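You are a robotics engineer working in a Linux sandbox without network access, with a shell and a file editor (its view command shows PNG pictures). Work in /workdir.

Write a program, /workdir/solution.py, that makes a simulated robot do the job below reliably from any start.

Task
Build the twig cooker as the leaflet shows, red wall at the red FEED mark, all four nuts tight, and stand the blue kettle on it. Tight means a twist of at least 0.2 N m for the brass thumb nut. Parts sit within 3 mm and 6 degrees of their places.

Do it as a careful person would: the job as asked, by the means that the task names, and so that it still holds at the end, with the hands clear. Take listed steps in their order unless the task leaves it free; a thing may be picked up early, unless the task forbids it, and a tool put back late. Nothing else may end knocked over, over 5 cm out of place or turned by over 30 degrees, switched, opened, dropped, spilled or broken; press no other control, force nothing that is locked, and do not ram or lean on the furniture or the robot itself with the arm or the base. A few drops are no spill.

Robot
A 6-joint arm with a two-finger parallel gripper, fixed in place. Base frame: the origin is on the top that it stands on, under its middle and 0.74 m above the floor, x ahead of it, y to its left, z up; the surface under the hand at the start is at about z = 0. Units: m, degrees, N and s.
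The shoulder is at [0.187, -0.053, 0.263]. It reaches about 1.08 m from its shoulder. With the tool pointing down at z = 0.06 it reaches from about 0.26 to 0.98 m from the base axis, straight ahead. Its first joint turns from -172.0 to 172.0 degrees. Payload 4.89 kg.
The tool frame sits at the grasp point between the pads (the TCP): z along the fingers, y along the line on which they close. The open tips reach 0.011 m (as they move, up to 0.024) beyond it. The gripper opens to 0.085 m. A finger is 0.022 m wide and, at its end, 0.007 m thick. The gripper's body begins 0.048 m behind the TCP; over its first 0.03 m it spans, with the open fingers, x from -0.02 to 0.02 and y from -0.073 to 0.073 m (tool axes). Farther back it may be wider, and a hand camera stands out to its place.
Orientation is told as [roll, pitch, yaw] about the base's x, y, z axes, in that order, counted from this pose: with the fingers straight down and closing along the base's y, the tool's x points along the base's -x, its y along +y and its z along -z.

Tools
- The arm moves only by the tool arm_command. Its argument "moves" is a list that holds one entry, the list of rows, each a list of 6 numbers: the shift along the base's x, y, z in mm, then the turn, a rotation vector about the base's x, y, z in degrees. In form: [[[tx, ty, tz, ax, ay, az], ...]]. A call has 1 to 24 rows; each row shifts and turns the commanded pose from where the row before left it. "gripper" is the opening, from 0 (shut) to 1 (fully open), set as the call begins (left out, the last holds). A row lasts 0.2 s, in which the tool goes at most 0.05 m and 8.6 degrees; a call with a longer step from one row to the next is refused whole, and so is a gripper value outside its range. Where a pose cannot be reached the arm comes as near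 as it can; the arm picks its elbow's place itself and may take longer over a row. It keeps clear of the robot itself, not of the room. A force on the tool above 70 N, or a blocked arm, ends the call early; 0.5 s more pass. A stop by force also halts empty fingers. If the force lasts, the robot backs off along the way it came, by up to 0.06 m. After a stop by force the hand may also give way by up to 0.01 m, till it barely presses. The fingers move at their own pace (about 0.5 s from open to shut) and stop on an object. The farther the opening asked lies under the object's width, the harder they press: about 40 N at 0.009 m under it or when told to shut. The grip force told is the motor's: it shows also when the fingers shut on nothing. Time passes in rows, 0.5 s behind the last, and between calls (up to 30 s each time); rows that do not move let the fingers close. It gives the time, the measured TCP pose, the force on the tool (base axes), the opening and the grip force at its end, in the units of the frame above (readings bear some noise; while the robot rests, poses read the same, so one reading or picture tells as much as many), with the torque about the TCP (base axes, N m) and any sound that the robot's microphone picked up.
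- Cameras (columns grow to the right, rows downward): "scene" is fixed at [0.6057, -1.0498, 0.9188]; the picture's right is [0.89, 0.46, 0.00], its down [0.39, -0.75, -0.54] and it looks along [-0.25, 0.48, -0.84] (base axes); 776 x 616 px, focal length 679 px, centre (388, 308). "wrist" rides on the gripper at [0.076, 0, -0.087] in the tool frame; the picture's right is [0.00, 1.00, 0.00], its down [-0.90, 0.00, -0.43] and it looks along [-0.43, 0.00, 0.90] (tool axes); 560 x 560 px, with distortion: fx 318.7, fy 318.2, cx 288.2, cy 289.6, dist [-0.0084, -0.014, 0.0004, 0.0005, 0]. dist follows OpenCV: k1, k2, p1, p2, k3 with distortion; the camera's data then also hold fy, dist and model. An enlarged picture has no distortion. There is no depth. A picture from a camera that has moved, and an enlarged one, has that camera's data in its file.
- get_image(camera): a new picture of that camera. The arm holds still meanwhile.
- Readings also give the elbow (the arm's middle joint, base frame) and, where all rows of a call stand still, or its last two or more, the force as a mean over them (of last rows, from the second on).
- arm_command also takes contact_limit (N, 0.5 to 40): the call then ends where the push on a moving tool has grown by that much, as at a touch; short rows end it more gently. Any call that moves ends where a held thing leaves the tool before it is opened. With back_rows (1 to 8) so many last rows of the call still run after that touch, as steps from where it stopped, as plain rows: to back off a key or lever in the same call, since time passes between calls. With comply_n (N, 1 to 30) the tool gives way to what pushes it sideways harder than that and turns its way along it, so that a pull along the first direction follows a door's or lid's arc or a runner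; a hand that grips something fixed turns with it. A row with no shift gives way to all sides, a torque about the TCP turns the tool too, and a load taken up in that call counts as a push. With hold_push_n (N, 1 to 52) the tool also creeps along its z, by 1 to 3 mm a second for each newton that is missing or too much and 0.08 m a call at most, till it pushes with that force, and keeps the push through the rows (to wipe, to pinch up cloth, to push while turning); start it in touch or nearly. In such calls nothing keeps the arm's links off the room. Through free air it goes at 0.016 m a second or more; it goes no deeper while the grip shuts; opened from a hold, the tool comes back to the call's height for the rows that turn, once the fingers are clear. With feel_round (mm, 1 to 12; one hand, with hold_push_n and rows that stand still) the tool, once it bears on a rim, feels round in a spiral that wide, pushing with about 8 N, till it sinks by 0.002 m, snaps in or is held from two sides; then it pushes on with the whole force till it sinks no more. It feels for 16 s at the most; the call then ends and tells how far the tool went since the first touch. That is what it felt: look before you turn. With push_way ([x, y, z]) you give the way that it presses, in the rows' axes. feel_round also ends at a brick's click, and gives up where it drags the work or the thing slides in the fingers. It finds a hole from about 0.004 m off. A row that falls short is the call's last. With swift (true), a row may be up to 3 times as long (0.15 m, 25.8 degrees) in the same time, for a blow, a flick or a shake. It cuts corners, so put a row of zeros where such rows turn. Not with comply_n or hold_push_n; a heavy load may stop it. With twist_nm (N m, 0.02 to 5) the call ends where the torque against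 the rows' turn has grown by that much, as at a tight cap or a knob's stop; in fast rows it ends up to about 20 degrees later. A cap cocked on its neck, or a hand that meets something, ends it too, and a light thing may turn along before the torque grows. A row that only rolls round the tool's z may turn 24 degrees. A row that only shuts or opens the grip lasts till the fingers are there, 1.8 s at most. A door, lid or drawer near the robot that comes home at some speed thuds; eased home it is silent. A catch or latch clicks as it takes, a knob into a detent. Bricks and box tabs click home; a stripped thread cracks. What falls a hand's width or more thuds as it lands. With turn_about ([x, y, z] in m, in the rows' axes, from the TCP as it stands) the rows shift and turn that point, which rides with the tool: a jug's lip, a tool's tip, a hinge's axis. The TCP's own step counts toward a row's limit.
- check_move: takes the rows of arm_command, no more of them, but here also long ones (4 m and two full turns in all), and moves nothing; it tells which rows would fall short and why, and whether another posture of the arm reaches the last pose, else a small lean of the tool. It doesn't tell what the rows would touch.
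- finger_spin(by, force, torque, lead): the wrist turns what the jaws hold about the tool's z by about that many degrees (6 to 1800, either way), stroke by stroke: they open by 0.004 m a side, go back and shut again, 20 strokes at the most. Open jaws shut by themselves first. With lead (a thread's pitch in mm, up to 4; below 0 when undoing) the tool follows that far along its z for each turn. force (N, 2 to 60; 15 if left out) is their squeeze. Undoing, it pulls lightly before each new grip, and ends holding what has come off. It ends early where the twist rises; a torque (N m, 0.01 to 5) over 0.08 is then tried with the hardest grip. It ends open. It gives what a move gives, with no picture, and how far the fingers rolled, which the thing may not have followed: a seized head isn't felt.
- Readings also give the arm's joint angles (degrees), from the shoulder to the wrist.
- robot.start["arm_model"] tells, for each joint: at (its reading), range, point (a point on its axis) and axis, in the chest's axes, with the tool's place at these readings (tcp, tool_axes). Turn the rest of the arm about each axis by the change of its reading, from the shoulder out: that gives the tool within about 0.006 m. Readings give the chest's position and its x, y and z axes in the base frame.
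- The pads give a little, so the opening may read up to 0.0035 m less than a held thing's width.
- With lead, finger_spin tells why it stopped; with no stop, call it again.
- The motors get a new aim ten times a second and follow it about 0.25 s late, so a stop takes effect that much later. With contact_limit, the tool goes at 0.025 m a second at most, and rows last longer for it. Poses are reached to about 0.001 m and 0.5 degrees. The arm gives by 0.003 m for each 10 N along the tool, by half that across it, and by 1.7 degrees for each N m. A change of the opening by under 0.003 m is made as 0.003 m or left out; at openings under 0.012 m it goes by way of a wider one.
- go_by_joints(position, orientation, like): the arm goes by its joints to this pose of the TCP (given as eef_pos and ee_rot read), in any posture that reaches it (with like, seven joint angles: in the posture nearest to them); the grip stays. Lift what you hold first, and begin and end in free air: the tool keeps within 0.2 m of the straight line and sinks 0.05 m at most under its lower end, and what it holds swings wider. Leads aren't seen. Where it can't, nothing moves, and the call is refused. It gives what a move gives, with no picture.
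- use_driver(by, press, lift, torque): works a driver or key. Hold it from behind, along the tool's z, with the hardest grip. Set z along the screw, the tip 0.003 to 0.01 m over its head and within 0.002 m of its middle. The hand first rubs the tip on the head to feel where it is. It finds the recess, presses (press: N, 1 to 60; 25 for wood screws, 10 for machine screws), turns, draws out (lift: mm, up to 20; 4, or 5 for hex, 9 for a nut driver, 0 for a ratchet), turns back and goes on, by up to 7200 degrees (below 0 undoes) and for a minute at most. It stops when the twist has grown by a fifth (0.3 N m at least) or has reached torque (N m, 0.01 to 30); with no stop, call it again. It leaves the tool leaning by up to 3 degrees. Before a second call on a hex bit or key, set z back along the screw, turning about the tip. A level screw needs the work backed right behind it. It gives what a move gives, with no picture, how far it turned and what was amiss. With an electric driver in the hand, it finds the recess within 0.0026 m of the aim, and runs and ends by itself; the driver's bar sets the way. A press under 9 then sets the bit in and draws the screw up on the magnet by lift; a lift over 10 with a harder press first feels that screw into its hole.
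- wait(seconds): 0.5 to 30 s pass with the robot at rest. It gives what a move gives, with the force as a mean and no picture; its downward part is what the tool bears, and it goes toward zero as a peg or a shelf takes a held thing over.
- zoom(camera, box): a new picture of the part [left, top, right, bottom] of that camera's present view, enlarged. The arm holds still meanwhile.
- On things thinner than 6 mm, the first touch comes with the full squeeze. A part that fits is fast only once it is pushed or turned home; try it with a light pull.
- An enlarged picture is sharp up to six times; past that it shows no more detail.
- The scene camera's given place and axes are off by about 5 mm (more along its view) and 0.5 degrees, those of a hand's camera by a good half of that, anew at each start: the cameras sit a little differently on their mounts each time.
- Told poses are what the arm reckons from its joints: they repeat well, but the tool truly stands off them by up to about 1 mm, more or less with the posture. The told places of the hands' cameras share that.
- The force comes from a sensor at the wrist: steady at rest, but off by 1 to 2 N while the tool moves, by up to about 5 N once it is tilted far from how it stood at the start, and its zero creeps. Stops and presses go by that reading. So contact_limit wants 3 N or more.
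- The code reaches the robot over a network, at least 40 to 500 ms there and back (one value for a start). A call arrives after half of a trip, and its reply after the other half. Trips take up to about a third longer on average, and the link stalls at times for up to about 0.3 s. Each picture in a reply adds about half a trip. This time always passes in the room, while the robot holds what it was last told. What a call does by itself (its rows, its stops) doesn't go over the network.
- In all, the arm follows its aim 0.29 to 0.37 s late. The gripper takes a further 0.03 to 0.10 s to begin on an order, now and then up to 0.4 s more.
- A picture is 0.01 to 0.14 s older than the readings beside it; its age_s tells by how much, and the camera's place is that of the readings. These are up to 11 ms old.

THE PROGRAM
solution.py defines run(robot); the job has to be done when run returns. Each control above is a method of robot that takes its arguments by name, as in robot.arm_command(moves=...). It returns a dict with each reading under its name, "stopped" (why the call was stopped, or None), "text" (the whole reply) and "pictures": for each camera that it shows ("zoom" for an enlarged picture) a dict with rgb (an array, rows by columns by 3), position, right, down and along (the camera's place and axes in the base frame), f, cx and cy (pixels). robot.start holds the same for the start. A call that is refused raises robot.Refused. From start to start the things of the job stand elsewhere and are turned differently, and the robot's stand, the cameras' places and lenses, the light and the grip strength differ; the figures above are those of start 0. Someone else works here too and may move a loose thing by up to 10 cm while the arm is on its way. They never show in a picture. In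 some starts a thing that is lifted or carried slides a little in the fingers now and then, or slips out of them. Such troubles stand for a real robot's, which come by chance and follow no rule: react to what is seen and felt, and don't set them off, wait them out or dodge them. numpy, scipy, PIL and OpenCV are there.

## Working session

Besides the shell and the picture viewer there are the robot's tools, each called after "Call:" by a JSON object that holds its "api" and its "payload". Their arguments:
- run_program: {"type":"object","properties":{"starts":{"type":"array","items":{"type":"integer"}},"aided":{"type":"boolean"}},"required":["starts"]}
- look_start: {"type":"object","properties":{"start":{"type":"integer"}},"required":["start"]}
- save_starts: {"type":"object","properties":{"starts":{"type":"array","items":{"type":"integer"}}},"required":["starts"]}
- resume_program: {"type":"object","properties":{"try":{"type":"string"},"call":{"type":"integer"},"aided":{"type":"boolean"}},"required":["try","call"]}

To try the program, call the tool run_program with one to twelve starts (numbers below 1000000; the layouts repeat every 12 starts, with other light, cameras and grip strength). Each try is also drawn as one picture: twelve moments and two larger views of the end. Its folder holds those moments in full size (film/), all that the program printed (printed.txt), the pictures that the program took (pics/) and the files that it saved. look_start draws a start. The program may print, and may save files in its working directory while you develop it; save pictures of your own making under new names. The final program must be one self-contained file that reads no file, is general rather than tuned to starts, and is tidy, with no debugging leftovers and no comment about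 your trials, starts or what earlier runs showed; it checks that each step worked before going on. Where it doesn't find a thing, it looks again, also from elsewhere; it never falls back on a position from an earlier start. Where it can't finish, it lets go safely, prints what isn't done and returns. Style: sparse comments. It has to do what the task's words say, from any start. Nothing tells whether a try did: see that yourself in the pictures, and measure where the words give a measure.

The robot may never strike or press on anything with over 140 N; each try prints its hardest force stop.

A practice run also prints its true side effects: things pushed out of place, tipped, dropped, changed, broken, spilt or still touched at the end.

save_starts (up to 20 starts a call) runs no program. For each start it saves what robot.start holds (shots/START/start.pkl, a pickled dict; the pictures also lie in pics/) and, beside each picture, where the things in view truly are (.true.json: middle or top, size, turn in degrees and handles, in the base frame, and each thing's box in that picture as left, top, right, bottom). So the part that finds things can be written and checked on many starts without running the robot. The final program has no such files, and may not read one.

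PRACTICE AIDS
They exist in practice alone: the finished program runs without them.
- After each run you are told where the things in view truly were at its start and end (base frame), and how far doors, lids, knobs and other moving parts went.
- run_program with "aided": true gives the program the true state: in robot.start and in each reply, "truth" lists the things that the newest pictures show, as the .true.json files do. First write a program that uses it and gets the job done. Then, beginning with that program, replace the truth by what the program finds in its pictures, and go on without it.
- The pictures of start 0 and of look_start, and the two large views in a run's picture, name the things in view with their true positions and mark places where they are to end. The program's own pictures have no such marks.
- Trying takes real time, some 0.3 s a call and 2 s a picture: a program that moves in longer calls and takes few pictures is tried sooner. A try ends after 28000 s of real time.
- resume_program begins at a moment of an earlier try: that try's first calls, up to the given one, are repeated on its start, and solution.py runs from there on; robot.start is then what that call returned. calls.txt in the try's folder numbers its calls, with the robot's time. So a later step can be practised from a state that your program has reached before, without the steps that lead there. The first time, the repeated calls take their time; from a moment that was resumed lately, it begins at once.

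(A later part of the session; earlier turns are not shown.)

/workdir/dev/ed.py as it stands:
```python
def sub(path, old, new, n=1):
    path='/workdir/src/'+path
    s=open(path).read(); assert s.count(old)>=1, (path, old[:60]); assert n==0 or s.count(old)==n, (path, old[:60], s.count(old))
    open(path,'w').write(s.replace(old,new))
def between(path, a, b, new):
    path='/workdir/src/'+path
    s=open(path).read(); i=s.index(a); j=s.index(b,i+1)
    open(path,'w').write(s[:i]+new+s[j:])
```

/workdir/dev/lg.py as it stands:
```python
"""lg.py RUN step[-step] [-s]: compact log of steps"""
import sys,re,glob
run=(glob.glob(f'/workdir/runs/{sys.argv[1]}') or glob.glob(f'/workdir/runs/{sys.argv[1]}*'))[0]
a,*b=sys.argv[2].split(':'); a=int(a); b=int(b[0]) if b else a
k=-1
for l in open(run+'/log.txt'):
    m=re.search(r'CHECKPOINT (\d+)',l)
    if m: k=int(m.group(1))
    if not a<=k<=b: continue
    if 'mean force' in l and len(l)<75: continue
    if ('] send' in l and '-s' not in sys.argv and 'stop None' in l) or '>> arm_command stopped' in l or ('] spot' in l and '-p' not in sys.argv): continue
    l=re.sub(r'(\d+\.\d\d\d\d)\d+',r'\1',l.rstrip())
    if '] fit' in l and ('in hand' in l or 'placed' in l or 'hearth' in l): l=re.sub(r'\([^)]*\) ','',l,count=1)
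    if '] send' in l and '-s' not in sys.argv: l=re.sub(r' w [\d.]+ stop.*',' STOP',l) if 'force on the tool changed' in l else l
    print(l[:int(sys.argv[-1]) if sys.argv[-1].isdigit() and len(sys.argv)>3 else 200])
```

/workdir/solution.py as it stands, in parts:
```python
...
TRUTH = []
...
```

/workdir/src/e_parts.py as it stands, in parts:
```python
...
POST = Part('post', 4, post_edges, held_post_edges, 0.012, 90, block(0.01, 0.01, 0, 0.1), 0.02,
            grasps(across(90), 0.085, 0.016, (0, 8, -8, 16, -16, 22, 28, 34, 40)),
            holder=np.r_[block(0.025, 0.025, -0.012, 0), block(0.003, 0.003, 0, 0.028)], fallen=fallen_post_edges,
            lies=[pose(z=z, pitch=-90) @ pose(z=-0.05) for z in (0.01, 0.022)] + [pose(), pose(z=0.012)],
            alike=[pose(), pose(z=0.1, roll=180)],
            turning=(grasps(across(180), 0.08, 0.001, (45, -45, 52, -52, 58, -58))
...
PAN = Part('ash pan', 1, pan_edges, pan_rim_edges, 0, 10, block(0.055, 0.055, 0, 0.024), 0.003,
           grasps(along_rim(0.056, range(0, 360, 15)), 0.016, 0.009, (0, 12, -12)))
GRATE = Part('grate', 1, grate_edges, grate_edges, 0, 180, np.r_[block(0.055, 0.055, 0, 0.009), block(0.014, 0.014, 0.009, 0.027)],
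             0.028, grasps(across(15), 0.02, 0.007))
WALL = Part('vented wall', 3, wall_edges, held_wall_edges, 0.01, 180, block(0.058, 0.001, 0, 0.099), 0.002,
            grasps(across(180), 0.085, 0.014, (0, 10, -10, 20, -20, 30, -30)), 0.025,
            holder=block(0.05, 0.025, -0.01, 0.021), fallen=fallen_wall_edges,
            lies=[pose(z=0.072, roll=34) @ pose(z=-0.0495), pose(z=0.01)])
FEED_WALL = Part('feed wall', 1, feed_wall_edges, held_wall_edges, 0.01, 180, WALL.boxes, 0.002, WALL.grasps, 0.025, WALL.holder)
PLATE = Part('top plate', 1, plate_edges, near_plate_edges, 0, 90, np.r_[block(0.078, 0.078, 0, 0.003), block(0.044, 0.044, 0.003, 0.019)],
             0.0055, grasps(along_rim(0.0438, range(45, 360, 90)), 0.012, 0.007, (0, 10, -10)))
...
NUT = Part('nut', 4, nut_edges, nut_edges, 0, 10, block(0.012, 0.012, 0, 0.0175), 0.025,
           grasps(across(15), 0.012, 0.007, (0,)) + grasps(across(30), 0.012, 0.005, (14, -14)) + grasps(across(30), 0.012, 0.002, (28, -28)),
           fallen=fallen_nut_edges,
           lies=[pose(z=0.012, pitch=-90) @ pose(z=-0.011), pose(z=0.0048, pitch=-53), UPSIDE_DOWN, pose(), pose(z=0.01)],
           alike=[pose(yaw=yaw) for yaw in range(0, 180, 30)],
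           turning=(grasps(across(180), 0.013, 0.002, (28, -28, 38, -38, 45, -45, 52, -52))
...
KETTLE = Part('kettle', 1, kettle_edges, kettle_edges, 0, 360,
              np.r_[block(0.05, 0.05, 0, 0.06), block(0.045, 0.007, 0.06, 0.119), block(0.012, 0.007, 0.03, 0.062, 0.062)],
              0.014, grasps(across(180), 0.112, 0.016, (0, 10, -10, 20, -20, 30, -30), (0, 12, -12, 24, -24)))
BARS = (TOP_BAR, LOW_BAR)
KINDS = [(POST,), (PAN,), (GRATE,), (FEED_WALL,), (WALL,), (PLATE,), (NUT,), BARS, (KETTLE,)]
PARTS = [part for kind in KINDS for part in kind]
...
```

```bash
cd /workdir && python dev/lg.py 024_start211 8 170 | head -14; grep "spot vented" runs/024_start211/log.txt | head -16 | cut -c1-120; echo; python dev/lg.py 024_start205 13:14 170 | grep -E "plan|NOTE|TROUBLE|nut_edges" | head -40
```

```text
[238 425s] CHECKPOINT 8
[238 425s] plan vented wall 0.49 (0.00 0.00 95.00 | 180.00 0.00 -0.00) (65.00 0.00 12.00 | 0.00 0.00 90.00)
[240 428s] fit wall_edges (478.55 -699.12 10.06 | -0.00 -0.00 98.29) 0.73 shot 75  TRUE [-99.6 -20.9   0.4] tilt 0
[242 432s] fit wall_edges (475.88 -693.58 9.99 | -0.00 0.00 98.26) 0.64 shot 76  TRUE [-96.9 -26.4   0.5] tilt 0
[244 435s] fit wall_edges (475.19 -693.68 9.79 | -0.00 0.00 98.66) 0.39 shot 77  TRUE [-96.2 -26.3   0.7] tilt 0
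[244 435s] TROUBLE the vented wall is not where it was
[246 437s] truth [('feed wall', [0.379, -0.72, 0.06], 98.0, 0), ('vented wall', [0.319, -0.6, 0.062], -173.0, 0), ('vented wall', [0.248, -0.543, 0.062], 97.0, 0), ('vent
[253 451s] NOTE examined vented wall []
[261 466s] plan vented wall 0.45 (0.00 0.00 95.00 | 180.00 0.00 -0.00) (65.00 0.00 12.00 | 0.00 0.00 90.00)
[263 476s] fit wall_edges (230.02 -740.49 10.21 | 0.00 0.00 98.27) 1.0 shot 86  TRUE [-0.  -0.5  0.3] tilt 0
[265 480s] fit wall_edges (230.05 -740.38 10.08 | 0.00 0.00 98.29) 1.0 shot 87  TRUE [-0.1 -0.6  0.4] tilt 0
[267 482s] fit wall_edges (230.05 -740.41 10.11 | 0.00 -0.00 98.27) 1.0 shot 88  TRUE [-0.1 -0.6  0.4] tilt 0
[268 484s] hold vs nominal (-0.95 -0.49 -1.00 | -0.30 0.10 -0.07) grip 33.2 0.002
[270 486s] fit held_wall_edges 0.97 shot 89 in hand (0.01 -0.26 5.45 | 0.00 -0.00 -0.23) TRUE [ 0.3 -0.7  0.1] tilt 0
[26 41s] spot vented wall (327.28 -726.07 9.88 | 0.00 0.00 97.55) 0.94 1.41
[26 41s] spot vented wall (277.45 -733.84 9.76 | 0.00 0.00 97.22) 0.84 1.27
[26 41s] spot vented wall (376.83 -724.35 9.81 | 0.00 0.00 97.94) 0.81 1.09
[26 41s] spot vented wall (485.58 -708.97 9.91 | 0.00 -0.00 98.08) 0.7 1.01
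[26 41s] spot vented wall (228.18 -740.63 9.88 | 0.00 0.00 98.53) 0.56 0.94
[26 41s] spot vented wall (445.81 -714.79 10.09 | 0.00 0.00 98.69) 0.59 0.86
[26 41s] spot vented wall (404.97 -706.39 9.92 | 0.00 -0.00 99.35) 0.31 0.47
[253 451s] spot vented wall (430.91 -688.99 9.85 | 0.00 -0.00 98.09) 0.39 0.63
[253 451s] spot vented wall (468.97 -683.14 13.82 | 0.00 0.00 97.53) 0.38 0.62
[253 451s] spot vented wall (411.75 -728.26 10.73 | 0.00 0.00 -81.74) 0.41 0.62
[253 451s] spot vented wall (450.21 -722.28 11.09 | -0.00 -0.00 98.31) 0.39 0.6
[253 451s] spot vented wall (426.41 -712.13 34.90 | 30.91 -0.06 98.30) 0.4 0.6
[253 451s] spot vented wall (434.15 -740.55 34.46 | 34.42 -0.30 -81.73) 0.39 0.59
[253 451s] spot vented wall (406.60 -693.28 10.74 | 0.00 0.00 -81.58) 0.36 0.55
[253 451s] spot vented wall (425.65 -707.00 34.96 | 30.93 -0.04 98.30) 0.39 0.54
[253 451s] spot vented wall (475.05 -699.41 34.57 | 35.87 0.00 98.25) 0.36 0.54

[475 1018s] plan nut 3.06 (0.00 0.00 29.00 | 180.00 0.00 30.00) (65.00 -65.00 114.50 | 0.00 0.00 -30.00)
[477 1024s] fit nut_edges (493.97 -550.29 -0.10 | 0.00 -0.00 69.75) 0.96 shot 141  TRUE [  2.  -47.7   0.1] tilt 0
[480 1032s] fit nut_edges (493.97 -550.29 -0.10 | 0.00 -0.00 69.75) 0.0 shot 142  TRUE [  2.  -47.7   0.1] tilt 0
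[480 1032s] TROUBLE the nut is not where it was
[494 1057s] NOTE examined nut [0]
[494 1057s] fit nut_edges (496.47 -598.73 -0.01 | -0.00 0.00 180.00) None shot 146  TRUE [-0.5  0.7  0. ] tilt 0
[494 1057s] plan nut 3.0 (0.00 0.00 29.00 | 180.00 0.00 -60.00) (65.00 -65.00 114.50 | 0.00 0.00 60.00)
[496 1071s] fit nut_edges (496.49 -598.88 -0.04 | -0.00 0.00 -180.00) 1.0 shot 147  TRUE [-0.5  0.9  0. ] tilt 0
[499 1079s] fit nut_edges (496.40 -599.00 -0.23 | -0.00 -0.00 -180.00) 1.0 shot 148  TRUE [-0.4  1.   0.2] tilt 0
[501 1082s] fit nut_edges (496.65 -599.35 -0.41 | -0.00 -0.00 -180.00) 1.0 shot 149  TRUE [-0.6  1.4  0.4] tilt 0
[504 1086s] fit nut_edges 1.0 shot 150 in hand (-0.10 0.36 0.66 | 0.06 -0.03 -0.00) TRUE [-1.   1.1  0.6] tilt 0
[507 1092s] fit nut_edges 1.0 shot 151 in hand (0.26 0.20 -0.78 | -0.02 0.04 -0.00) TRUE [-0.3  1.7  1. ] tilt 0
[511 1096s] fit nut_edges 1.0 shot 154 in hand (0.14 0.06 0.38 | 0.04 0.11 -0.00) TRUE [-0.   0.6  0.7] tilt 0
[515 1104s] fit nut_edges 0.88 shot 155 placed (-0.11 0.22 5.74 | -0.05 0.02 -0.00) TRUE [-0.1  1.   0.3] tilt 0
[519 1111s] fit nut_edges 1.0 shot 156 placed (65.50 -64.89 119.94 | -0.05 0.02 60.00) tool (-1.06 0.28 28.70 | -179.71 0.08 140.49) TRUE [-0.2  0.3  0.6] tilt 0
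[522 1121s] fit nut_edges 1.0 shot 157 placed (65.68 -64.66 119.12 | -0.05 0.02 60.00) tool (-0.43 0.76 28.32 | -179.63 0.15 140.69) TRUE [0.  0.  0.4] tilt 0
[525 1131s] fit nut_edges 1.0 shot 158 placed (65.55 -64.68 118.10 | -0.05 0.03 60.00) tool (0.32 0.74 28.64 | -179.47 0.27 140.59) TRUE [0.  0.2 0.4] tilt 0
[528 1140s] fit nut_edges 1.0 shot 159 placed (65.35 -64.76 117.50 | -0.05 0.03 60.00) tool (0.19 -0.16 27.54 | -179.55 0.21 140.29) TRUE [-0.   0.4  0. ] tilt 0
[531 1150s] fit nut_edges 1.0 shot 160 placed (65.52 -64.81 116.26 | -0.05 0.03 60.00) tool (0.59 -0.05 28.08 | -179.82 0.38 140.29) TRUE [-0.1  0.2  0.3] tilt 0
[534 1160s] fit nut_edges 1.0 shot 161 placed (65.47 -64.80 115.21 | -0.05 0.03 60.00) tool (-0.06 0.48 28.83 | -179.68 0.36 140.69) TRUE [-0.1  0.3  0.3] tilt 0
[537 1169s] fit nut_edges 1.0 shot 162 placed (65.53 -64.82 114.65 | -0.05 0.03 60.00) tool (0.09 -0.17 27.39 | -179.62 0.29 140.19) TRUE [-0.1  0.2 -0.1] tilt 0
[555 1209s] plan nut 2.85 (0.00 0.00 29.00 | 180.00 0.00 60.00) (-65.00 -65.00 114.50 | 0.00 0.00 -30.00)
[557 1222s] fit nut_edges (505.22 -474.81 -0.14 | -0.00 0.00 69.51) 0.46 shot 167  TRUE [-127.2   -4.2  115.1] tilt 0
[557 1222s] TROUBLE the nut is not where it was
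[571 1244s] NOTE examined nut [48]
[571 1244s] fit fallen_nut_edges (503.18 -488.86 4.76 | 0.55 -47.76 -98.64) None shot 171  TRUE [-126.1    3.3  113.2] tilt 0
[571 1244s] plan nut 5.5 (10.33 0.00 32.42 | 180.00 -28.00 180.00) (361.53 -266.18 2.00 | 0.00 0.00 -60.00)
[575 1265s] fit fallen_nut_edges (503.55 -488.94 4.97 | 0.55 -47.76 -98.70) 1.0 shot 172  TRUE [-126.5    3.3  113. ] tilt 0
[577 1268s] fit fallen_nut_edges (503.36 -488.88 4.88 | 0.55 -47.76 -98.89) 1.0 shot 173  TRUE [-126.3    3.3  113.1] tilt 0
[586 1293s] TROUBLE the nut had fallen over
[598 1313s] NOTE examined nut [0]
[598 1313s] fit nut_edges (361.54 -266.58 -0.18 | 0.00 0.00 180.00) None shot 177  TRUE [  16.5 -212.4  115.2] tilt 0
[598 1313s] plan nut 2.81 (0.00 0.00 29.00 | 180.00 0.00 -60.00) (-65.00 -65.00 114.50 | 0.00 0.00 90.00)
[600 1327s] fit nut_edges (361.45 -266.68 -0.25 | -0.00 -0.00 -180.00) 1.0 shot 178  TRUE [  16.5 -212.3  115.2] tilt 0
[603 1336s] fit nut_edges (361.65 -267.03 -0.42 | -0.00 -0.00 -180.00) 1.0 shot 179  TRUE [  16.4 -212.   115.4] tilt 0
[605 1339s] fit nut_edges (361.81 -267.09 -0.58 | -0.00 -0.00 -180.00) 1.0 shot 180  TRUE [  16.2 -211.9  115.6] tilt 0
[608 1344s] fit nut_edges 1.0 shot 181 in hand (-0.75 0.06 0.10 | 0.05 0.06 0.00) TRUE [  16.2 -211.8   75.7] tilt 0
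[611 1350s] fit nut_edges 1.0 shot 182 in hand (0.36 0.40 0.51 | 0.02 -0.00 -0.00) TRUE [ 34.9 125.6 -44.2] tilt 0
[616 1356s] fit nut_edges 1.0 shot 185 in hand (-0.17 -0.25 -0.31 | 0.01 -0.04 -0.00) TRUE [ 34.7 125.6 -19.3] tilt 0
[621 1365s] fit nut_edges 1.0 shot 186 placed (-0.46 0.73 5.54 | -0.02 -0.00 0.00) TRUE [ 34.3 126.2  -5.3] tilt 0
```

```bash
cd /workdir && python dev/ov.py 024_start205 141 142 143 144 && grep -n -A8 "^\[475 1018s\] plan" runs/024_start205/log.txt | cut -c1-200; grep -n "truth \[" runs/024_start205/log.txt | cut -c1-400
```

```text
666:[475 1018s] plan nut 3.06 (0.00 0.00 29.00 | 180.00 0.00 30.00) (65.00 -65.00 114.50 | 0.00 0.00 -30.00)
667-[476 1024s] send 10 {'gripper': 0.4823529411764706} [ 0.4941 -0.5502  0.1821] F [-0.9  0.2 -0.4] M [-0.01, -0.1, -0.01] w 0.041 stop None
668-[477 1024s] fit nut_edges (493.97 -550.29 -0.10 | 0.00 -0.00 69.75) 0.96 shot 141  TRUE [  2.  -47.7   0.1] tilt 0
669-[478 1030s] send 24 {'contact_limit': 6} [ 0.4945 -0.5499  0.071 ] F [-0.8 -0.8  0.5] M [0.14, -0.08, 0.0] w 0.041 stop None
670-[479 1032s] send 3 {'contact_limit': 6} [ 0.4944 -0.5502  0.0595] F [0.1 0.  0.5] M [0.02, 0.03, 0.01] w 0.041 stop None
671-[480 1032s] fit nut_edges (493.97 -550.29 -0.10 | 0.00 -0.00 69.75) 0.0 shot 142  TRUE [  2.  -47.7   0.1] tilt 0
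672-[480 1032s] TROUBLE the nut is not where it was
673-[481 1036s] send 13 {} [ 0.4944 -0.5502  0.1818] F [-0.5  0.3 -0.4] M [-0.02, -0.06, -0.03] w 0.041 stop None
674-[482 1036s] truth [('pot bar', [0.436, -0.76, 0.022], 92.0, 180), ('brass thumb nut', [0.496, -0.598, 0.009], 87.0, 0)]
125:[65 130s] truth [('grooved post', [0.358, -0.946, 0.062], 81.0, 0), ('grooved post', [0.367, -0.897, 0.062], 78.0, 0), ('grooved post', [0.289, -0.935, 0.062], 81.0, 0), ('grooved post', [0.218, -0.571, 0.062], 75.0, 0), ('feed wall', [0.385, -0.761, 0.06], 92.0, 1), ('vented wall', [0.335, -0.763, 0.06], 92.0, 1), ('vented wall', [0.285, -0.764, 0.06], 92.0, 1), ('vented wall', [0.235, -0.766
674:[482 1036s] truth [('pot bar', [0.436, -0.76, 0.022], 92.0, 180), ('brass thumb nut', [0.496, -0.598, 0.009], 87.0, 0)]
813:[559 1223s] truth [('pot bar', [0.436, -0.76, 0.022], 92.0, 180), ('brass thumb nut', [0.378, -0.479, 0.124], 28.0, 0)]
887:[588 1294s] truth [('pot bar', [0.436, -0.76, 0.022], 92.0, 180), ('brass thumb nut', [0.378, -0.479, 0.124], 28.0, 0)]
```

View /workdir/v/a.png

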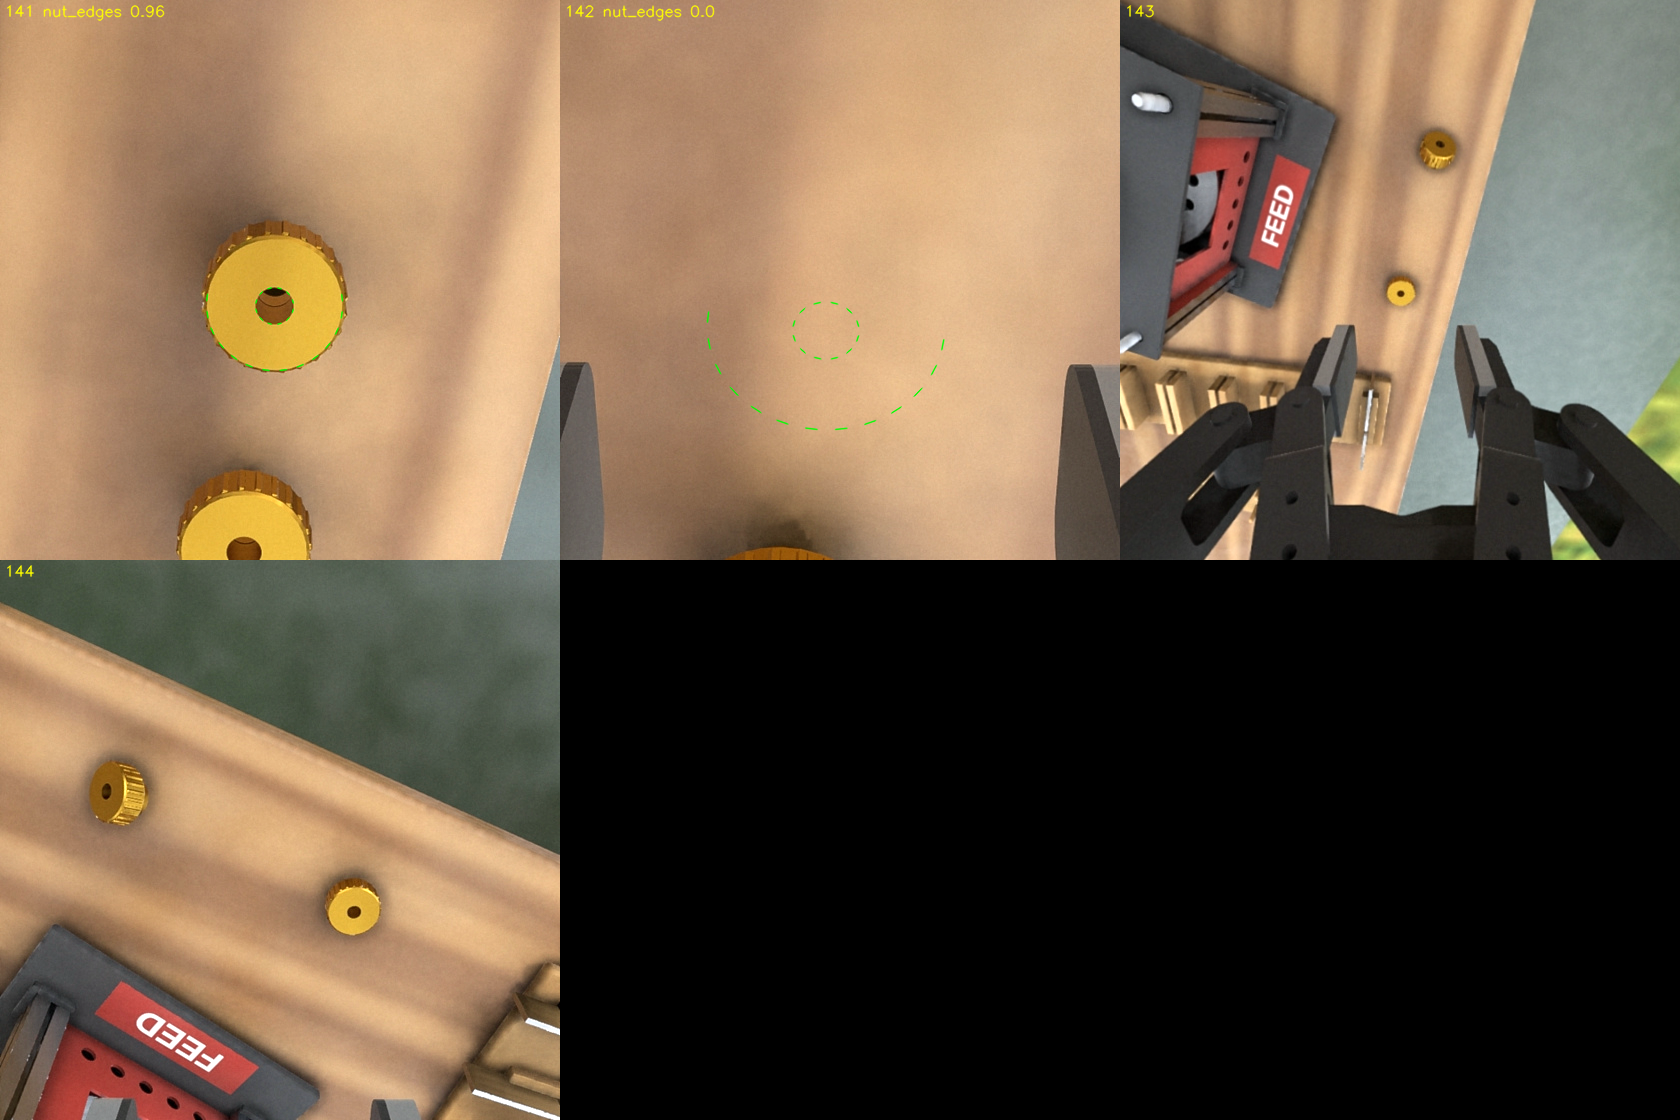

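```bash
cd /workdir && python - <<'E'
import sys; sys.path.insert(0,'dev')
from ed import *
sub('e_parts.py',"KINDS = [(POST,), (PAN,), (GRATE,), (FEED_WALL,), (WALL,), (PLATE,), (NUT,), BARS, (KETTLE,)]",
"# In the order of the search: parts that could pass for another one come before it.\nKINDS = [(KETTLE,), (GRATE,), (PLATE,), (PAN,), (POST,), (FEED_WALL,), (WALL,), (NUT,), BARS]")
E
cat > mkfinal.py <<'E'
"""Clean build of solution.py from src/."""
import re
parts=[]
for name in 'a_geo b_models c_vision c_search d_arm e_parts e_z_job z_run'.split():
    parts.append(''.join(l for l in open(f'src/{name}.py') if not l.rstrip().endswith('# DEV')).strip('\n'))
open('solution.py','w').write('\n\n\n'.join(parts)+'\n')
E
python mkfinal.py; wc solution.py; python -m pyflakes solution.py; python -m pycodestyle --version; awk 'length>125{print NR": "length}' solution.py | wc -l;  awk 'length>125{print NR": "$0}' solution.py
```

```text
 1271  8057 60938 solution.py
19
168:             edges.append(line(a, b, out * np.sign(out @ (a - corners.mean(0))) / norm(out), hue, int(norm(b - a) / 0.004) + 1))
211:     return turned(np.vstack([rectangle(y, 0.01, 0.05, 0.0042, STEEL, 12, 2) for y in (-0.0058, 0.0058)]), pose(z=0.05, pitch=90))
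231:     edges, end = [line((-hx * 0.9, s * hy, top), (hx * 0.9, s * hy, top), (0, s, 0), ANY, 20) for s in (1, -1)], np.sign(eye[0]) * hx
286:     head, neck = (np.vstack([ring(0, 0, z, r, ANY, 20)[:, :3] for z in ends]) for r, ends in ((0.0124, (0.008, 0.0174)), (0.006, (0, 0.008))))
370:         play = norm([((self.project(apply(T @ nudge(step), edges[:, :3])) - uv) * normal).sum(1) for step in np.diag(steps)], axis=0)
396:         return np.concatenate([((view.project(apply(at, points), None if fix is None else view.told @ fix) - uv) * normal).sum(1)
703:     return [(radius * np.cos(np.radians(a)), radius * np.sin(np.radians(a)), a + side) for a in bearings for side in (90, -90)]
715: GRATE = Part('grate', 1, grate_edges, grate_edges, 0, 180, np.r_[block(0.055, 0.055, 0, 0.009), block(0.014, 0.014, 0.009, 0.027)],
721: FEED_WALL = Part('feed wall', 1, feed_wall_edges, held_wall_edges, 0.01, 180, WALL.boxes, 0.002, WALL.grasps, 0.025, WALL.holder)
722: PLATE = Part('top plate', 1, plate_edges, near_plate_edges, 0, 90, np.r_[block(0.078, 0.078, 0, 0.003), block(0.044, 0.044, 0.003, 0.019)],
726:            grasps(across(15), 0.012, 0.007, (0,)) + grasps(across(30), 0.012, 0.005, (14, -14)) + grasps(across(30), 0.012, 0.002, (28, -28)),
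745: HEARTH_BOXES = np.vstack([block(0.088, 0.099, 0, FLOOR, y=-0.011)] + [block(0.003, 0.003, FLOOR, ROD_TOP, x, y) for x, y in RODS])
827:         for last, distance, tip in ((0, 0.42, 0), (100, 0.3, 0), (100, 0.27, 20), (0, 0.25, 0), (-100, 0.27, 20), (-100, 0.33, -15)):
916:         """Looks whether the part that is to be taken is still there, and just where. A sheet may be off lengthwise by slack."""
925:         flipped = part is NUT and not has_fallen(P) and fit([view], part.fallen, P @ UPSIDE_DOWN, spread, 0.006)[1] > share - 0.2
946:             T, share = best([T @ pose(x, pitch=pitch) for T in [T] + slid[:5] for x in (0, 0.004, -0.004) for pitch in (0, 4, -4, 8, -8)])
962:         holders = [apply(T, filled(p.holder)) for p, T in self.seen if len(p.holder) and (has_fallen(P) or not len(part.holder))]
1101:         path = [moved(T, apply(upright @ pose(roll=lean * k), edge) - apply(upright, edge)) for k in np.linspace(1, -0.04, 7)]
1170:             T, share = max((fit(views, model, T, IN_PLACE) for T in starts), key=lambda f: f[1] - 10 * abs((f[0] - starts[0])[2, 3]))
python3.13: No module named pyflakes
python3.13: No module named pycodestyle
```

```bash
cd /workdir && awk 'length>120 && length<=125{print NR": "$0}' solution.py; python - <<'E'
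import ast,collections,re
src=open('/workdir/solution.py').read(); t=ast.parse(src)
loads=collections.Counter([n.id for n in ast.walk(t) if isinstance(n,ast.Name) and isinstance(n.ctx,ast.Load)]+[n.attr for n in ast.walk(t) if isinstance(n,ast.Attribute) and isinstance(n.ctx,ast.Load)])
for n in ast.walk(t):
    if isinstance(n,(ast.FunctionDef,ast.ClassDef)) and not loads[n.name]: print('unused def',n.name)
    if isinstance(n,ast.Attribute) and isinstance(n.ctx,ast.Store) and not loads[n.attr]: print('unused attr',n.attr)
    if isinstance(n,ast.FunctionDef):
        st={x.id for x in ast.walk(n) if isinstance(x,ast.Name) and isinstance(x.ctx,ast.Store)}|{a.arg for a in n.args.args}
        ld={x.id for x in ast.walk(n) if isinstance(x,ast.Name) and isinstance(x.ctx,ast.Load)}
        if st-ld-{'_','self'}: print(n.name,'unused',st-ld-{'_','self'})
for n in t.body:
    if isinstance(n,ast.Assign):
        for x in ast.walk(n):
            if isinstance(x,ast.Name) and isinstance(x.ctx,ast.Store) and not loads[x.id]: print('unused global',x.id)
print(re.findall(r'\b(?:log|tag|show|keep|TRUTH)\(',src))
E
grep -n "#" solution.py | cut -c1-150
```

```text
128:     return np.vstack([line((-hx * part, y + s * hy, z), (hx * part, y + s * hy, z), (0, s, 0), hue, nx) for s in (1, -1)]
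129:                      + [line((s * hx, y - hy * part, z), (s * hx, y + hy * part, z), (s, 0, 0), hue, ny) for s in (1, -1)])
187:         edges += [tube((x, y, 0.119), (x, y, 0.127), 0.003, STEEL, 4, eye), top[(eye - (x, y, 0)) @ top[:, 6:9].T < -0.03]]
313:     body = np.vstack([lowered(body, facing(body, eye), 0), ring(0, 0, 0.0643, 0.031, ANY, 20 if norm(eye) < 0.35 else 1)])
502:     return first > MAST and 0.17 < stretch < 0.808 and abs(last) < 160 and norm((wrist_joints(T)[0] - SHOULDER)[:2]) > 0.255
728:            lies=[pose(z=0.012, pitch=-90) @ pose(z=-0.011), pose(z=0.0048, pitch=-53), UPSIDE_DOWN, pose(), pose(z=0.01)],
738:               np.r_[block(0.05, 0.05, 0, 0.06), block(0.045, 0.007, 0.06, 0.119), block(0.012, 0.007, 0.03, 0.062, 0.062)],
748: # The leaflet's steps: the part, its place in the hearth's frame (x, y, z, yaw), and how far over that it starts to go in.
854:                 leans = has_fallen(A) and part is WALL and share > 0.72  # its top edge alone would pass for an upright wall
941:             return max(fits, key=lambda f: f[1] - 3 * norm((f[0] - tool)[:3, 3]) - 0.01 * norm(turn_between(tool, f[0])))
958:         return np.vstack([apply(self.hearth, filled(HEARTH_BOXES))] + [p.points(self.hearth @ T) for p, T in self.built])
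1129:             view = self.past_cooker(arm.look(apply(self.hearth @ self.place, filled(block(0.02, 0.02, 0, 0.05), 1))), [NUT])
1138:         """Lowers the part till it bears, feeling for the way in where it meets a rim. Tells whether it is surely home."""
label_edges unused {'eye'}
post_edges unused {'eye'}
fallen_post_edges unused {'eye'}
pan_rim_edges unused {'eye'}
grate_edges unused {'eye'}
wall_edges unused {'eye'}
fallen_wall_edges unused {'eye'}
bar_edges unused {'eye'}
posture unused {'side'}
unused def __init__
unused def __init__
unused def __init__
unused attr force
[]
107:# Outlines. A row is a piece of edge: middle, run, outward direction, and the colour mix that is
108:# greater inside than outside (all zero: any contrast). They depend on the eye's place in the part's frame.
476:MAST = -106.5  # past this angle of the first joint the forearm may meet the mast on the robot's stand
661:    edges: object       # outline where it waits
662:    held: object        # outline in the fingers and in its place
663:    rest: float         # height of its underside where it waits
664:    period: float       # turn that leaves it looking the same
666:    width: float        # between the pads
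668:    unseen: float = 0   # how far it may slide in the fingers without the camera telling
669:    holder: tuple = ()  # boxes of what it waits in
670:    fallen: object = None  # outline when it has fallen over
671:    lies: tuple = ()    # its poses over a spot of the table after a fall
672:    alike: tuple = ()   # turns that leave it lying the same
673:    turning: tuple = ()  # grasps that turn it up again
741:# In the order of the search: parts that could pass for another one come before it.
746:STAND = block(0.05, 0.215, 0.068, 0.102, 0.102)  # the front of the robot's own stand
748:# The leaflet's steps: the part, its place in the hearth's frame (x, y, z, yaw), and how far over that it starts to go in.
757:# How far a pose may be off: x, y, z in metres, then the turns about them in degrees.
763:SEEN = 0.5  # share of an outline that has to be met
764:TABLE = (0.65, 0.5)  # how far from the hearth things are sought
765:LEAFLET = 0.2  # how far behind the hearth's middle the leaflet may begin
766:CRAMPED = 1000  # cost of a pose in which the hand may touch something
767:THREAD, PITCH, SWING = 0.006, 0.001, 165  # a nut's way on its thread, its pitch, and half a stroke of the wrist
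774:        self.loose, self.built = [], []   # parts with their poses: in the base frame, and in the hearth's
775:        self.part = self.hold = None      # what the fingers hold, and its pose in the tool frame
776:        self.origin = self.place = None   # where that was taken, and where in the hearth's frame it goes
777:        self.tried = []                   # the grasps of this step so far
778:        self.seen = []                    # the parts as they were first found
792:    # Finding things
854:                leans = has_fallen(A) and part is WALL and share > 0.72  # its top edge alone would pass for an upright wall
955:    # Taking and carrying
1066:    # Fallen parts
1110:    # Placing
1227:    # When a step does not work
```

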